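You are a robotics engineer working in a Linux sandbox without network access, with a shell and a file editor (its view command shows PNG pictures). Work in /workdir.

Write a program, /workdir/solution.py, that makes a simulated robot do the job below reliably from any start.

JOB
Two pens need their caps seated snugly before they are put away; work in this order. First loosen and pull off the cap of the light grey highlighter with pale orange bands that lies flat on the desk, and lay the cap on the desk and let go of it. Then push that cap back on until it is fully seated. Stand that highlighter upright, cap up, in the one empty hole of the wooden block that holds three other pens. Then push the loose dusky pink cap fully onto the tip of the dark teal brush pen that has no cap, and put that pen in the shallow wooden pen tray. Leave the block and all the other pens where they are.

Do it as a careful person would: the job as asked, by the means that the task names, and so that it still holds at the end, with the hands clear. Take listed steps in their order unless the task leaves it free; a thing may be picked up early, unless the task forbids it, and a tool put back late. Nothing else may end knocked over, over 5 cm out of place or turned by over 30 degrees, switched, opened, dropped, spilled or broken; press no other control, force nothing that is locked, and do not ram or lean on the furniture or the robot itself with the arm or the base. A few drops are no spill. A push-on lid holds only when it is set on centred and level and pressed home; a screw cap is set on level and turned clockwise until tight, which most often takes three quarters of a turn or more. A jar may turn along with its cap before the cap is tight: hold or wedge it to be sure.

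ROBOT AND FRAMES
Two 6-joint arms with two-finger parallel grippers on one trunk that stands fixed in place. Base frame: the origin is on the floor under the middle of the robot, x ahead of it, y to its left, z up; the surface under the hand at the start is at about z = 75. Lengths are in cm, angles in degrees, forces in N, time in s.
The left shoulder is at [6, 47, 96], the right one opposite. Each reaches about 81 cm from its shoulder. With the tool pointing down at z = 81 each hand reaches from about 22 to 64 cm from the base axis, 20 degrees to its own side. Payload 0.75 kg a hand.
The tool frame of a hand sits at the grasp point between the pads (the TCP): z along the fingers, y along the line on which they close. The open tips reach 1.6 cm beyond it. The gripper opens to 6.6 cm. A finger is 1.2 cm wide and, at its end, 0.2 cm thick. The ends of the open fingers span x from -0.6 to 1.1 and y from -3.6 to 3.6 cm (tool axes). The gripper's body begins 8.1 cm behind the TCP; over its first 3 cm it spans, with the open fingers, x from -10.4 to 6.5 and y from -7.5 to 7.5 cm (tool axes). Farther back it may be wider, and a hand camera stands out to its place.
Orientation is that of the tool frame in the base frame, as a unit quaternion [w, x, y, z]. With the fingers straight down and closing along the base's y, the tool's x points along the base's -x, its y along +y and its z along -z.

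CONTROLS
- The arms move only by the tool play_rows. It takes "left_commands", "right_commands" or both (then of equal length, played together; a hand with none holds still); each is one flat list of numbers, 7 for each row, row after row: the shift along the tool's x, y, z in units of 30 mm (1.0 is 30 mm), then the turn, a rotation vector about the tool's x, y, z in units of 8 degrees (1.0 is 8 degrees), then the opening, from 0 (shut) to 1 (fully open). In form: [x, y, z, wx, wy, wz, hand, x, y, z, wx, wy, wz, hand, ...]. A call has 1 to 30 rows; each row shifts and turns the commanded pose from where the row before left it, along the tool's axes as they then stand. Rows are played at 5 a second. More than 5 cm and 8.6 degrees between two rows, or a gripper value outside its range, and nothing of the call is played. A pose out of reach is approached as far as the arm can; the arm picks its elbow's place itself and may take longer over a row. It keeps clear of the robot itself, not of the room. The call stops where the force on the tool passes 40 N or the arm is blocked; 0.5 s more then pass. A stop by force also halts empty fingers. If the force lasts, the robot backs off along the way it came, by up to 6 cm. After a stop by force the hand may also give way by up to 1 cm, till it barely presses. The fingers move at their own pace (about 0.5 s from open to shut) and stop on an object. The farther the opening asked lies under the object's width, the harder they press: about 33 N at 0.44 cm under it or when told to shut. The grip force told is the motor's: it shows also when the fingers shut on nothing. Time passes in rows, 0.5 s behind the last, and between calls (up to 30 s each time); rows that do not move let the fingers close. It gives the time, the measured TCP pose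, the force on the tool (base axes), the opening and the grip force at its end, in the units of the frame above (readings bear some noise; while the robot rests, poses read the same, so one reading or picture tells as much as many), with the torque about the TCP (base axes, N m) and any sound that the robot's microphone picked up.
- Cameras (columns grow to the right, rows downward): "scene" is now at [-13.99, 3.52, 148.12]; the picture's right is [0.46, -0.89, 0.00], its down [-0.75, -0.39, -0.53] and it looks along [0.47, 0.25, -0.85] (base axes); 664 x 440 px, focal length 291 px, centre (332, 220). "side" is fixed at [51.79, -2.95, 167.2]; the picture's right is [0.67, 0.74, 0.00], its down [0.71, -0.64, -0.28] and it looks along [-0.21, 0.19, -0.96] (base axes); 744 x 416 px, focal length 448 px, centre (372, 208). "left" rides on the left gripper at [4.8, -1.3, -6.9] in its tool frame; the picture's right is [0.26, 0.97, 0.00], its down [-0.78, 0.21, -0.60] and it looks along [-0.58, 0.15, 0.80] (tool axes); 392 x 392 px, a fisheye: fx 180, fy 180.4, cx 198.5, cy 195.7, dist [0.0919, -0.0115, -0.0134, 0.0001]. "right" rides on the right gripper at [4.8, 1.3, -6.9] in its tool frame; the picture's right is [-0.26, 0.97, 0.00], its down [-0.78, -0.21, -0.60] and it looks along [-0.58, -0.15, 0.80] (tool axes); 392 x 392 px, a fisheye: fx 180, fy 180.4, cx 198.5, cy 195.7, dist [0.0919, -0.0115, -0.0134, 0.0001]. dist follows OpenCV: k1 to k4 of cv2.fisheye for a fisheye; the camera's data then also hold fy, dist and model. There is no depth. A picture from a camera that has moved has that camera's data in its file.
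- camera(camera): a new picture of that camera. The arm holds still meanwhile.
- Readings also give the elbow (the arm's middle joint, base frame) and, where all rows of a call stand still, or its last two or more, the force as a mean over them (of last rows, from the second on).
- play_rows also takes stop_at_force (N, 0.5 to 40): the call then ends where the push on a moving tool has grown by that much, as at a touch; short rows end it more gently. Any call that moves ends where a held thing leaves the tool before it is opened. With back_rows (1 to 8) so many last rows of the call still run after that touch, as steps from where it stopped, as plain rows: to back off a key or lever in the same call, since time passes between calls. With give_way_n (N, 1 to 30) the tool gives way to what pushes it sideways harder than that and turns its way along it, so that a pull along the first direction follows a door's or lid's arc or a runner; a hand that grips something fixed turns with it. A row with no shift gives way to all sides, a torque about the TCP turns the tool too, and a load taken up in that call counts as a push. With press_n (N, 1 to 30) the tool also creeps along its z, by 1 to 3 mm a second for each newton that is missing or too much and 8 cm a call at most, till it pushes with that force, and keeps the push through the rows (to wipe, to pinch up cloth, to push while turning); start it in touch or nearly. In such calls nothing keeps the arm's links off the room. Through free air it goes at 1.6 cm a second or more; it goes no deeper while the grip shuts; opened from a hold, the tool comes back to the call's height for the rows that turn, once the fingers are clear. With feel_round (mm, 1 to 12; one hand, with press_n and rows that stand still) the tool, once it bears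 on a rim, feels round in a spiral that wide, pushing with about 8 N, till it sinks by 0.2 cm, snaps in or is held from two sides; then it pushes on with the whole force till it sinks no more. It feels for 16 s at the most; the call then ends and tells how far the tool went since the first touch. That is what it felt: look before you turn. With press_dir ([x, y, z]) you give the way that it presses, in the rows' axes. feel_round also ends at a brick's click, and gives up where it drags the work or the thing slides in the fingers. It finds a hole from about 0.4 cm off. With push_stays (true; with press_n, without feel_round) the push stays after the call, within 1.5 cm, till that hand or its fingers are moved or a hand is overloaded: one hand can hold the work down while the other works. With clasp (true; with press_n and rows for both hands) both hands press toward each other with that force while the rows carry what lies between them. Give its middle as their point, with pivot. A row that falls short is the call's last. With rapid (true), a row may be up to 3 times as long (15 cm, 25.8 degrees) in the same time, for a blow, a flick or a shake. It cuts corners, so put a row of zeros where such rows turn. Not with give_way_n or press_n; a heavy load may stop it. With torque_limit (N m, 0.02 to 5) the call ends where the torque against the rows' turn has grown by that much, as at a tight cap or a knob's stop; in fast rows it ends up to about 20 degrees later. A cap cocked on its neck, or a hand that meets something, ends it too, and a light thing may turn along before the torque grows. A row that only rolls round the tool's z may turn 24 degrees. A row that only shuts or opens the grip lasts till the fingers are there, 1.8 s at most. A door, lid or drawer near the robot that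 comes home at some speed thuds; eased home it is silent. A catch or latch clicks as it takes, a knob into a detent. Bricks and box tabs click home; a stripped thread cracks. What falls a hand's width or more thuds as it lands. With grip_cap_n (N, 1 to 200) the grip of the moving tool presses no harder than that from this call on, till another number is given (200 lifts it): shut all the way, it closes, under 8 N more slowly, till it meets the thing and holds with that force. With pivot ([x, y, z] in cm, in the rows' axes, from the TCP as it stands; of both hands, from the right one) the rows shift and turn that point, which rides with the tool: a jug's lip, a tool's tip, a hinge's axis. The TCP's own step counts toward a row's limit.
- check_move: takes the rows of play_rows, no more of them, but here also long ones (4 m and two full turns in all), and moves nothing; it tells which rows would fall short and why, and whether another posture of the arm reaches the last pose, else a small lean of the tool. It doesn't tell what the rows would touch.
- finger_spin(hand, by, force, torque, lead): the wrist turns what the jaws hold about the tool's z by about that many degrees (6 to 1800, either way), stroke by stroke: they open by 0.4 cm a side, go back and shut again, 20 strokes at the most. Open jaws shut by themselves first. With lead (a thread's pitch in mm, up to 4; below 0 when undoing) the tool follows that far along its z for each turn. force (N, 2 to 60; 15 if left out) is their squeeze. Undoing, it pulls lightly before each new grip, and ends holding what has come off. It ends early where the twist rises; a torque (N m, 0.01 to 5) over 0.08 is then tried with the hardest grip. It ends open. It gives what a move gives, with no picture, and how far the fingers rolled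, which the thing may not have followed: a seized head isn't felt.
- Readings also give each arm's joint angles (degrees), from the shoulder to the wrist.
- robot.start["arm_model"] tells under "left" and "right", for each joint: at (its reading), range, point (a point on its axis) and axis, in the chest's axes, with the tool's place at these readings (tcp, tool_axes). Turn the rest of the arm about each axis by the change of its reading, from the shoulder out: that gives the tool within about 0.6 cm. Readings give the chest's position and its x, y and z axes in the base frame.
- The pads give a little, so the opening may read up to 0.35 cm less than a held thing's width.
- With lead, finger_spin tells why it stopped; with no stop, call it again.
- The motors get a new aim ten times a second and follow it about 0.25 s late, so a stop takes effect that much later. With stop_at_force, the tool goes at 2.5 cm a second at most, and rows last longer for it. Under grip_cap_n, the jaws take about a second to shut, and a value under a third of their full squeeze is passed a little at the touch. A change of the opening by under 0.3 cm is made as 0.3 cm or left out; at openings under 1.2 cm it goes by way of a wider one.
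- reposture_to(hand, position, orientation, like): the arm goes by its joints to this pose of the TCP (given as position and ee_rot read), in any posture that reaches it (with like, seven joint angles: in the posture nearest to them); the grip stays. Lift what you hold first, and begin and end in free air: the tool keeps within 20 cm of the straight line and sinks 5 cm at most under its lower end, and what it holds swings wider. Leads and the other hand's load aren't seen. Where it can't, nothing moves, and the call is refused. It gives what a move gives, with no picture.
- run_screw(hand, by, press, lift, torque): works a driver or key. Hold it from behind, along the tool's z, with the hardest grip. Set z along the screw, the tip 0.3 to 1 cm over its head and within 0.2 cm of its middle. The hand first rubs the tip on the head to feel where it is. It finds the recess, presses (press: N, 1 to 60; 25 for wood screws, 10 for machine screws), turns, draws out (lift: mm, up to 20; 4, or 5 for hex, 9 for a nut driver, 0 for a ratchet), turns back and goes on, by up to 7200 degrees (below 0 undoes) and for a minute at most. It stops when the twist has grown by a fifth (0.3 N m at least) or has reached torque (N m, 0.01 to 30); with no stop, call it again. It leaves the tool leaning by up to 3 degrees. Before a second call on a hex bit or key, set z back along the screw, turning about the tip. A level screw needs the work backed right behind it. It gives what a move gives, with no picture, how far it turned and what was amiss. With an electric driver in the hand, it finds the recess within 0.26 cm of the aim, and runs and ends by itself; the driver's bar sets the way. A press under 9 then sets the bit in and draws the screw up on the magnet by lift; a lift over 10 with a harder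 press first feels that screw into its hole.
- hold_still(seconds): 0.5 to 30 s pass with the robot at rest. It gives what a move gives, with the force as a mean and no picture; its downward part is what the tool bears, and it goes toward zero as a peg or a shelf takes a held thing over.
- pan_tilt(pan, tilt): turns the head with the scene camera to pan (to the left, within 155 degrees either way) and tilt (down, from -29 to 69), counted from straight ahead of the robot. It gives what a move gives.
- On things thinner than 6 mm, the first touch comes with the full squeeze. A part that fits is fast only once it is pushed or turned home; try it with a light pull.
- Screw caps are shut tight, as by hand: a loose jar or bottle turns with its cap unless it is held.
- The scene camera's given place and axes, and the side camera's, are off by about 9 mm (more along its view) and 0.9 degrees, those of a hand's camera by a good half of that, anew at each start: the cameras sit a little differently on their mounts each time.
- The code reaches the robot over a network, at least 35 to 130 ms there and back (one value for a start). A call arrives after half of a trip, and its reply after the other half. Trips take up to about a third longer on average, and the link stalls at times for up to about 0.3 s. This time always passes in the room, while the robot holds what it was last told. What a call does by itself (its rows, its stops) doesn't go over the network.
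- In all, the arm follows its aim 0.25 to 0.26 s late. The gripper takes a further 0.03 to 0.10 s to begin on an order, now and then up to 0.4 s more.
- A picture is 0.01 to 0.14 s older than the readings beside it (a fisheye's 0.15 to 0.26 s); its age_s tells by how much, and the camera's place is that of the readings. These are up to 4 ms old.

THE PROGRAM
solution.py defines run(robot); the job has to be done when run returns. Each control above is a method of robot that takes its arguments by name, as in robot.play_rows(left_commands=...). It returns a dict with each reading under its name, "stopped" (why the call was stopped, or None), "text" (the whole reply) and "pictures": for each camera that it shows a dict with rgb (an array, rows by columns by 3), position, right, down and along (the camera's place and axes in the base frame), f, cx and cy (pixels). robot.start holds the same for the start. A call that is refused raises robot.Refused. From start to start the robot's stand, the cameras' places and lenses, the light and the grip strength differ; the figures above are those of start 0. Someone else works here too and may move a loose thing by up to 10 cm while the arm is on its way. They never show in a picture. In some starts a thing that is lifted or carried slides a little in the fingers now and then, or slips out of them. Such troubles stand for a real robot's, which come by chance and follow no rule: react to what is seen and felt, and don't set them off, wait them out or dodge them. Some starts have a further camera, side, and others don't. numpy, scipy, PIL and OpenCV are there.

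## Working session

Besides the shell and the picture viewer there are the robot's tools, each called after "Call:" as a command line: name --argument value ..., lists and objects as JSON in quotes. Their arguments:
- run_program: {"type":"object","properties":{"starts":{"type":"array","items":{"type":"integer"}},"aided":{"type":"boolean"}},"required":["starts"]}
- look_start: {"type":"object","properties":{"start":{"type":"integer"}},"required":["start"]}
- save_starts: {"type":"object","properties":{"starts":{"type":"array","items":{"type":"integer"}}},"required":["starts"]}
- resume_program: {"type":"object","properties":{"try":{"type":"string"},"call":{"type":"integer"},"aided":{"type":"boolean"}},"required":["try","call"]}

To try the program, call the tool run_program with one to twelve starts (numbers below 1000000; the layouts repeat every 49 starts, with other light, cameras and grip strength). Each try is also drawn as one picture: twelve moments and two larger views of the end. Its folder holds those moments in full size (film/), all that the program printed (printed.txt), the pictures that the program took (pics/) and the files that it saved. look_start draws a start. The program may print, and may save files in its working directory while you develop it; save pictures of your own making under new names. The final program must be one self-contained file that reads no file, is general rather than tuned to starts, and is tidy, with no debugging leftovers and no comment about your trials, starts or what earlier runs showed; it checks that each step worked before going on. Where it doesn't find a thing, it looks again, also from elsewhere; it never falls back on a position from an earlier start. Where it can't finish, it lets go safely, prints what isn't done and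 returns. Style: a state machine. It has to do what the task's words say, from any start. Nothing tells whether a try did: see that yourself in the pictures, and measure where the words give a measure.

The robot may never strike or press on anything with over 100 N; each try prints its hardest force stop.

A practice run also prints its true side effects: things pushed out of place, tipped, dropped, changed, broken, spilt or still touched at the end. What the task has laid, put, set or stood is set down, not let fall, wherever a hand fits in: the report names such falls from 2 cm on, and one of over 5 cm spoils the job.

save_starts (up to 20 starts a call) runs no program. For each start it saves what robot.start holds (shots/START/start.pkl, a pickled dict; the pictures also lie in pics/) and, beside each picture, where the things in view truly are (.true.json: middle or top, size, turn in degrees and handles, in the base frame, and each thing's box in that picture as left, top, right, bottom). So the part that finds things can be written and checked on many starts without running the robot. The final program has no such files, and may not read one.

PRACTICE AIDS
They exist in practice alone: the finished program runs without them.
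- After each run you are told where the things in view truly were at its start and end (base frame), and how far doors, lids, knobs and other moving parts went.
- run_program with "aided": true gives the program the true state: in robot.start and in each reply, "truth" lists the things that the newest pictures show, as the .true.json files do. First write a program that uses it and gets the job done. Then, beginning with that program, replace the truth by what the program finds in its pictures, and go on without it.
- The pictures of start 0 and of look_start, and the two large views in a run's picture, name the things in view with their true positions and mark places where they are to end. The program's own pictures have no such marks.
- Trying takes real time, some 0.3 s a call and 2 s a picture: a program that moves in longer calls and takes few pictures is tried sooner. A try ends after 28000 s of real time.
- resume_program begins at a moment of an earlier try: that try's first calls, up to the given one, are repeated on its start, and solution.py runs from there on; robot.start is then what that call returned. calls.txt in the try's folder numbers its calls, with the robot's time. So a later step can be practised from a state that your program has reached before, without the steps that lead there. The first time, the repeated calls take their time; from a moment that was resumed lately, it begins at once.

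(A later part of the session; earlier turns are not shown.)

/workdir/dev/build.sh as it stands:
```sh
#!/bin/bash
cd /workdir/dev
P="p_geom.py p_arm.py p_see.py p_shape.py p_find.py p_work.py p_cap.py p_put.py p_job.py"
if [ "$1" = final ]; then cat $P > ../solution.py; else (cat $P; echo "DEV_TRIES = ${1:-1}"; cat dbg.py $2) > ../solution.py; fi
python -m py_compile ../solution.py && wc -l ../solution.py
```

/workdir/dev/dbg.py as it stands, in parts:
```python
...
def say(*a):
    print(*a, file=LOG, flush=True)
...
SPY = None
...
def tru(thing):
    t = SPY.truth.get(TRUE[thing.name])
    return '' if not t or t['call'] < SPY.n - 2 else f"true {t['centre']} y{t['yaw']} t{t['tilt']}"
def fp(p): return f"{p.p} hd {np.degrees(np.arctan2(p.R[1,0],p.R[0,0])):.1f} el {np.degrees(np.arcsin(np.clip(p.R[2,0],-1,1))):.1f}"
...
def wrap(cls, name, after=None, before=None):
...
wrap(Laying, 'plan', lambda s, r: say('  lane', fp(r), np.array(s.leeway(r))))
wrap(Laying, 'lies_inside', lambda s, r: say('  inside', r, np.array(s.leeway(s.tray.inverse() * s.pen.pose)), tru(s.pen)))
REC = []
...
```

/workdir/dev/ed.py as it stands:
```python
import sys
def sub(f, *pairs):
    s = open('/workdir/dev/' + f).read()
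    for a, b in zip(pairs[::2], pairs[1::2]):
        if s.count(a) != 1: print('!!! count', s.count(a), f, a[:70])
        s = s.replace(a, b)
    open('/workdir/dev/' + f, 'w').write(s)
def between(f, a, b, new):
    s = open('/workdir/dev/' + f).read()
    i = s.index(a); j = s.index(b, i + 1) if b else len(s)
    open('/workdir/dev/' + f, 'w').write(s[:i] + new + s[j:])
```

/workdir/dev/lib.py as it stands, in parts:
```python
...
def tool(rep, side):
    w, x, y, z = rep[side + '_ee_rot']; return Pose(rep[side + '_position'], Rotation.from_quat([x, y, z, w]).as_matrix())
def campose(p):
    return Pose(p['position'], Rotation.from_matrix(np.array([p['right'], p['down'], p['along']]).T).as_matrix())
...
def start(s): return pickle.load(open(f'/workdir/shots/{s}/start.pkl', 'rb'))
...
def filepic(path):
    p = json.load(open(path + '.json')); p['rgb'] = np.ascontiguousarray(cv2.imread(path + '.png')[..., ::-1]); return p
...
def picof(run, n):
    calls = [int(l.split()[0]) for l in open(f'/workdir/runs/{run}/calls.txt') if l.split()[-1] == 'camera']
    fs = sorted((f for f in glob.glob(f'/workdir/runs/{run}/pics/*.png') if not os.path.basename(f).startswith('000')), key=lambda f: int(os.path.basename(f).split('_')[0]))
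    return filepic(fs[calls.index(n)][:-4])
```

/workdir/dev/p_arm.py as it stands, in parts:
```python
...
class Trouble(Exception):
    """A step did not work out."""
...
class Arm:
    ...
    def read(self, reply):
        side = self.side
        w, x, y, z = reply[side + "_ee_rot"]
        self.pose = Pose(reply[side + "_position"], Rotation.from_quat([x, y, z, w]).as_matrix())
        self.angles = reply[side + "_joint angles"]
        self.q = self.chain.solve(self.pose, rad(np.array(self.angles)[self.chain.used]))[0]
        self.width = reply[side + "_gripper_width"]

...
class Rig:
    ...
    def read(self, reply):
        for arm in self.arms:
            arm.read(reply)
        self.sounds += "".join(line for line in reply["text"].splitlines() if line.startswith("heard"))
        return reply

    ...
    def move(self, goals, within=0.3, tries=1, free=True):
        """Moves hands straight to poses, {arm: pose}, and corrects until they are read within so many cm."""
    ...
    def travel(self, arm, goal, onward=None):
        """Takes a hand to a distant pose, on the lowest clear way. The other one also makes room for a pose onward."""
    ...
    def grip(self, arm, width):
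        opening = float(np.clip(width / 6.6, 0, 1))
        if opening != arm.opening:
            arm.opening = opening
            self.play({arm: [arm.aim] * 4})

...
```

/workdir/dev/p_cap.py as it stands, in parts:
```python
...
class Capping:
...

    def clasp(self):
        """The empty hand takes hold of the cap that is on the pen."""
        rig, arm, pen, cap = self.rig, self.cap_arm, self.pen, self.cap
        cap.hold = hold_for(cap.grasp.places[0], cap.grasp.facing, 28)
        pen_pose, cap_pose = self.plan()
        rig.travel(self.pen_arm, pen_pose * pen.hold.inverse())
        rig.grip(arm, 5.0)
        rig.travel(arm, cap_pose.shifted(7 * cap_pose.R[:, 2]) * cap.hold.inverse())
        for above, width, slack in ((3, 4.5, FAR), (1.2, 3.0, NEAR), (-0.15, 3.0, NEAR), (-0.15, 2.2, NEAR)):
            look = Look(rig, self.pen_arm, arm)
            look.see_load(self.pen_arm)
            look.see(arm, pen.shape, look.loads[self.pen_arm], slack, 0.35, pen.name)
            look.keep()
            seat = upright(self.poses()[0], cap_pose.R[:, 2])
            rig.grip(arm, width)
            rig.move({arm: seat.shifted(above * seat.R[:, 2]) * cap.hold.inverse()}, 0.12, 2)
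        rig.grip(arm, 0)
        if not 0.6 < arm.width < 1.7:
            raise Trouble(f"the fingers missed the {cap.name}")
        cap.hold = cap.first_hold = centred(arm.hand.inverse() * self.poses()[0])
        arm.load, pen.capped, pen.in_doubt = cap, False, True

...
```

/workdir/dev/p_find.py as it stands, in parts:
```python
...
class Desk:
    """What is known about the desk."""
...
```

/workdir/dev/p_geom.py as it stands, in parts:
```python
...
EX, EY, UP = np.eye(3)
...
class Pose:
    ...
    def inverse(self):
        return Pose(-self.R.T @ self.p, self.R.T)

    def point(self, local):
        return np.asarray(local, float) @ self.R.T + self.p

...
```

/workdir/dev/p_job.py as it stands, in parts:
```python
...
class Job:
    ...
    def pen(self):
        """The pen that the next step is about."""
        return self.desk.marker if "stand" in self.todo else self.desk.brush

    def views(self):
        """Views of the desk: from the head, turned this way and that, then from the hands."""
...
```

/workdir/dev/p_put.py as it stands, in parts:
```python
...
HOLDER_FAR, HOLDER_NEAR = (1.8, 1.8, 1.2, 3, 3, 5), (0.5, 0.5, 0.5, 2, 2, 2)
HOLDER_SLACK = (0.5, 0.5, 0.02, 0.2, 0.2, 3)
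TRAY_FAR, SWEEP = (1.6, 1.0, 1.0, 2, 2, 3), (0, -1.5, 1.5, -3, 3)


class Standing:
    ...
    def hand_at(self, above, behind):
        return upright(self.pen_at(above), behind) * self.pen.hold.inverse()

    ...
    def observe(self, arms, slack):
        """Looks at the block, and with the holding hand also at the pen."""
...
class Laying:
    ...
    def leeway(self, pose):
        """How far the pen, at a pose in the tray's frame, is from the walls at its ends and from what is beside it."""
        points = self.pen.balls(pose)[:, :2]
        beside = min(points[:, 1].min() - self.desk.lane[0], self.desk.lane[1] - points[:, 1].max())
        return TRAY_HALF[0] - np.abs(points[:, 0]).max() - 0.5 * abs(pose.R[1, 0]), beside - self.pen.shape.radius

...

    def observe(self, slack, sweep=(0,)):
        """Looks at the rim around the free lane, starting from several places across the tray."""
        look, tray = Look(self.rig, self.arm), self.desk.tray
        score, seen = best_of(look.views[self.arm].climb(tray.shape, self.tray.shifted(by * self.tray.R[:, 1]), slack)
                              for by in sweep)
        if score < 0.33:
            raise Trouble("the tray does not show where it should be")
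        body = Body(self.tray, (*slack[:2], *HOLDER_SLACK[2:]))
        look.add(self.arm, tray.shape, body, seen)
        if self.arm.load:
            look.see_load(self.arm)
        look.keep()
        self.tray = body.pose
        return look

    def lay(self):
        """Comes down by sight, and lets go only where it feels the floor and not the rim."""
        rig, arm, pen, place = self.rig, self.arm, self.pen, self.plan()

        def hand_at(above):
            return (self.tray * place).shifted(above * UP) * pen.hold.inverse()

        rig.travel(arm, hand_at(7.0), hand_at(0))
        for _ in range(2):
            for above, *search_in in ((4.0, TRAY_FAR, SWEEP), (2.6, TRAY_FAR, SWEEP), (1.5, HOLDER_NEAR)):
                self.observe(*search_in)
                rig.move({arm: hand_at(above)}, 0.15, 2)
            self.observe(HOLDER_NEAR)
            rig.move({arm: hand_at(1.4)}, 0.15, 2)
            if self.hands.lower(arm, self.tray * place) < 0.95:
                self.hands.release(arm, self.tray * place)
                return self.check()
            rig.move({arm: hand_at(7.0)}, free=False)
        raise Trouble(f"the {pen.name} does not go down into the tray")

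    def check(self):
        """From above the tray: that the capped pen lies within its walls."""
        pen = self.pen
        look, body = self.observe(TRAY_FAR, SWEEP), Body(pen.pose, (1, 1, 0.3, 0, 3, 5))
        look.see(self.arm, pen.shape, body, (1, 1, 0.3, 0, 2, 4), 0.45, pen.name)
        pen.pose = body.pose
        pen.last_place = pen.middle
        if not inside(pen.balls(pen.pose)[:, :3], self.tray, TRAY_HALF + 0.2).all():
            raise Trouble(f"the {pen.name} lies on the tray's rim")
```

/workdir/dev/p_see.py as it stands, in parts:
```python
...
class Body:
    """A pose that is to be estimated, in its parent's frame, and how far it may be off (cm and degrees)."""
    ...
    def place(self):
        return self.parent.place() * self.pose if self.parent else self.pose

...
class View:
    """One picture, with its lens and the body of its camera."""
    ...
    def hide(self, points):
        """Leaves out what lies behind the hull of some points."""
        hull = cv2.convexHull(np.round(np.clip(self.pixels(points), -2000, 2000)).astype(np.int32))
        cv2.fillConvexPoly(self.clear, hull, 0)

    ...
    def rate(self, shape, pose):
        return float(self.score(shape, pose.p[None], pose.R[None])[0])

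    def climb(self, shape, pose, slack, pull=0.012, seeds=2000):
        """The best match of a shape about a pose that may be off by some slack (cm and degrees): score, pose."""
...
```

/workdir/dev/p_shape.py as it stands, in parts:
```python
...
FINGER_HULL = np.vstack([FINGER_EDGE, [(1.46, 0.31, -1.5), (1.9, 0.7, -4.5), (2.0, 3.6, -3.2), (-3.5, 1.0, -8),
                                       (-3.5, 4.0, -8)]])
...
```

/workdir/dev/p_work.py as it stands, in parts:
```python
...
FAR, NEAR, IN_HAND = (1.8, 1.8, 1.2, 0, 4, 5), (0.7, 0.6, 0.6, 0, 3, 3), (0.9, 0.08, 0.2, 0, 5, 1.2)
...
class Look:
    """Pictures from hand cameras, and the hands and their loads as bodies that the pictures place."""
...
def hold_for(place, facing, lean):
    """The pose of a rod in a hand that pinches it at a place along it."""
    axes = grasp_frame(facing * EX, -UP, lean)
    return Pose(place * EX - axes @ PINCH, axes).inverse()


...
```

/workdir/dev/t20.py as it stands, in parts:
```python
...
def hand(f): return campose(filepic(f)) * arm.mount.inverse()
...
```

```bash
cd /workdir/dev; export OMP_NUM_THREADS=1; PYTHONPATH=. python - <<'E'
from ed import *
sub('p_put.py', '''    def observe(self, slack, sweep=(0,)):
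        """Looks at the rim around the free lane, starting from several places across the tray."""
        look, tray = Look(self.rig, self.arm), self.desk.tray
''', '''    def observe(self, far):
        """Looks at the rim around the free lane. From afar, the search starts at several places across the tray."""
        look, tray = Look(self.rig, self.arm), self.desk.tray
        slack, sweep = (TRAY_FAR, (0, -1.5, 1.5, -3, 3)) if far else (HOLDER_NEAR, (0,))
''', '''TRAY_FAR, SWEEP = (1.6, 1.0, 1.0, 2, 2, 3), (0, -1.5, 1.5, -3, 3)
''', '', '''HOLDER_SLACK = (0.5, 0.5, 0.02, 0.2, 0.2, 3)''', '''HOLDER_SLACK, TRAY_FAR = (0.5, 0.5, 0.02, 0.2, 0.2, 3), (1.6, 1.0, 1.0, 2, 2, 3)''',
'''            for above, *search_in in ((4.0, TRAY_FAR, SWEEP), (2.6, TRAY_FAR, SWEEP), (1.5, HOLDER_NEAR)):
                self.observe(*search_in)
                rig.move({arm: hand_at(above)}, 0.15, 2)
            self.observe(HOLDER_NEAR)
            rig.move({arm: hand_at(1.4)}, 0.15, 2)
''', '''            for above in (4.2, 2.8, 1.8, 1.5):
                self.observe(far=above > 2)
                rig.move({arm: hand_at(above)}, 0.15, 2)
''', 'self.observe(TRAY_FAR, SWEEP), Body', 'self.observe(far=True), Body')
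sub('dbg.py', "wrap(Laying, 'lies_inside', lambda s, r: say('  inside', r, np.array(s.leeway(s.tray.inverse() * s.pen.pose)), tru(s.pen)))",
"""wrap(Laying, 'check', lambda s, r: say('  inside', r, np.array(s.leeway(s.tray.inverse() * s.pen.pose)), tru(s.pen)))
wrap(Laying, 'observe', lambda s, look, far: say('  TRAY', SPY.n, far, fp(s.tray), round(look.sights[0].view.rate(s.desk.tray.shape, s.tray), 2)))
wrap(Hands, 'lower', lambda s, r, arm, pose: say('  rests', arm.load.name, round(r, 2)))""")
E
cat > t24.py <<'E'
from lib import *
import re
st = start(0); D = Desk()
def test(p, side, pen, hold, w=0.9):
    m = tool(st, side).inverse() * campose(st['pictures'][side])
    v = View(p, Body(campose(p))); hand = campose(p) * m.inverse()
    for sign in (1, -1): v.hide(hand.point((FINGER_HULL + EY * w / 2) * [1, sign, 1]))
    return [round(v.climb(pen.forms[c][1], hand * hold, (0.9, 0.4, 0.4, 0, 5, 2))[0], 2) for c in (True, False)]
for f in (375, 384, 389, 397): print(f, test(filepic(f'/workdir/runs/031_start255/pics/{f}_left'), 'left', D.brush, hold_for(-2.2, 1, 26)))
for f in (409, 415): print(f, test(filepic(f'/workdir/runs/031_start1480/pics/{f}_left'), 'left', D.brush, hold_for(-2.2, 1, 26)))
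for d in sorted(glob.glob('/workdir/runs/03[02]*')):
    t = open(d + '/log.txt').read()
    n = re.findall(r'SEE (\d+) uncap r highlighter held', t)
    print(os.path.basename(d), test(picof(os.path.basename(d), int(n[1]) - 1), 'right', D.marker, hold_for(-3.5, 1, 28)), test(picof(os.path.basename(d), int(n[-1]) - 1), 'right', D.marker, hold_for(-3.5, 1, 28)))
E
python t24.py
```

```text
375 [0.91, 0.55]
384 [0.34, 0.89]
389 [0.35, 0.88]
397 [0.35, 0.69]
409 [0.96, 0.48]
415 [0.92, 0.48]
030_start31 [0.89, 0.77] [0.53, 0.93]
030_start32 [0.9, 0.78] [0.54, 0.95]
030_start33 [0.89, 0.76] [0.53, 0.92]
030_start34 [0.89, 0.78] [0.54, 0.94]
030_start35 [0.87, 0.78] [0.54, 0.94]
030_start36 [0.91, 0.75] [0.53, 0.92]
030_start37 [0.9, 0.77] [0.52, 0.93]
030_start38 [0.88, 0.78] [0.52, 0.91]
032_start1480 [0.89, 0.78] [0.54, 0.94]
032_start255 [0.88, 0.76] [0.51, 0.93]
032_start39 [0.87, 0.68] [0.54, 0.91]
```

```bash
cd /workdir/dev; export OMP_NUM_THREADS=1; PYTHONPATH=. python - <<'E'
from ed import *
sub('p_cap.py', '''    def clasp(self):
''', '''    def shows_cap(self):
        """Whether the camera of the pen's hand shows the cap on the pen."""
        look = Look(self.rig, self.pen_arm)
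        view, pose = look.views[self.pen_arm], look.loads[self.pen_arm].place()
        bare, capped = (view.climb(self.pen.forms[form][1], pose, IN_HAND)[0] for form in (False, True))
        return capped > bare - 0.12

    def clasp(self):
''', '''        rig.travel(self.pen_arm, pen_pose * pen.hold.inverse())
        rig.grip(arm, 5.0)
''', '''        rig.travel(self.pen_arm, pen_pose * pen.hold.inverse())
        if not self.shows_cap():
            pen.capped, pen.in_doubt = False, True
            raise Trouble(f"the {cap.name} has come off the pen")
        rig.grip(arm, 5.0)
''')
E
awk 'length>120' p_*.py; cat x4.py; ./build.sh 6
```

```text
KEYS = {(-12.2, 1.2, 149.3): 2, (-13.3, 3.3, 148.7): 3, (-13.7, -0.7, 147.6): 4, (-12.1, -0.1, 149.3): 5, (-13.5, 2.4, 148.1): 6, (-12.0, 2.0, 149.8): 7, (-12.9, 1.4, 148.5): 8, (-13.0, 0.4, 148.3): 9}
FAULTS = {2: ['move'], 3: ['drop uncap highlighter 1', "drop lay_cap highlighter's 1"], 4: ['drop recap highlighter 2', 'drop cap_brush brush 2'],
          5: ['drop stand highlighter 2', 'drop put_in_tray brush 1'], 6: ['holders'], 7: ["drop recap highlighter's 1", 'drop cap_brush pink 1'], 8: ['move'], 9: ['holders', 'drop stand highlighter 1']}
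STATE = [None]; PLAN = []; MOVED = set(); COUNT = Counter()
for _n in list(Job.STEPS) + ['recover', 'clear', 'survey']:
    wrap(Job, _n, None, (lambda n: lambda s: STATE.__setitem__(0, n))(_n))
def _after_survey(job, r):
    rng = np.random.default_rng(int(abs(job.robot.start['pictures']['scene']['position'][0]) * 1000) + len(MOVED))
    if 'move' in PLAN:
        for t in job.desk.things():
            if t.pose is not None and t.name not in MOVED:
                MOVED.add(t.name); d = heading(rng.uniform(0, 360)) * rng.uniform(5, 10)
                t.pose = t.pose.turned(rotation(UP * rad(rng.uniform(-40, 40))), t.middle).shifted(d); say('  !! FAULT moved', t.name, d)
    if 'holders' in PLAN:
        h = job.desk.block if 'block' not in MOVED else job.desk.tray
        if h.name not in MOVED:
            MOVED.add(h.name); d = heading(rng.uniform(0, 360)) * rng.uniform(4, 8)
            h.pose = h.pose.turned(rotation(UP * rad(rng.uniform(-15, 15))), h.pose.p).shifted(d); say('  !! FAULT moved', h.name, d); job.rig.boxes = job.desk.boxes()
wrap(Job, 'survey', _after_survey)
def _after_travel(rig, r, arm, *a):
    if arm.load:
        key = f'drop {STATE[0]} {arm.load.name.split()[0]}'; COUNT[key] += 1
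        for f in list(PLAN):
            if f.startswith(key + ' ') and COUNT[key] >= min(int(f.split()[-1]), 2 if STATE[0] == 'stand' else 1):
                PLAN.remove(f); say('  !! FAULT', f, arm.hand.point(PINCH))
                SPY.play_rows(**{arm.side + '_commands': [0, 0, 0, 0, 0, 0, 0.35] * 4 + [0, 0, 0, 0, 0, 0, 0] * 4})
                rig.play({arm: [arm.aim]})
wrap(Rig, 'travel', _after_travel)
_run = run
def run(robot):
    PLAN.extend(FAULTS[KEYS[tuple(round(float(x), 1) for x in robot.start['pictures']['scene']['position'])]]); print(PLAN)
    _run(robot)
2061 ../solution.py
```

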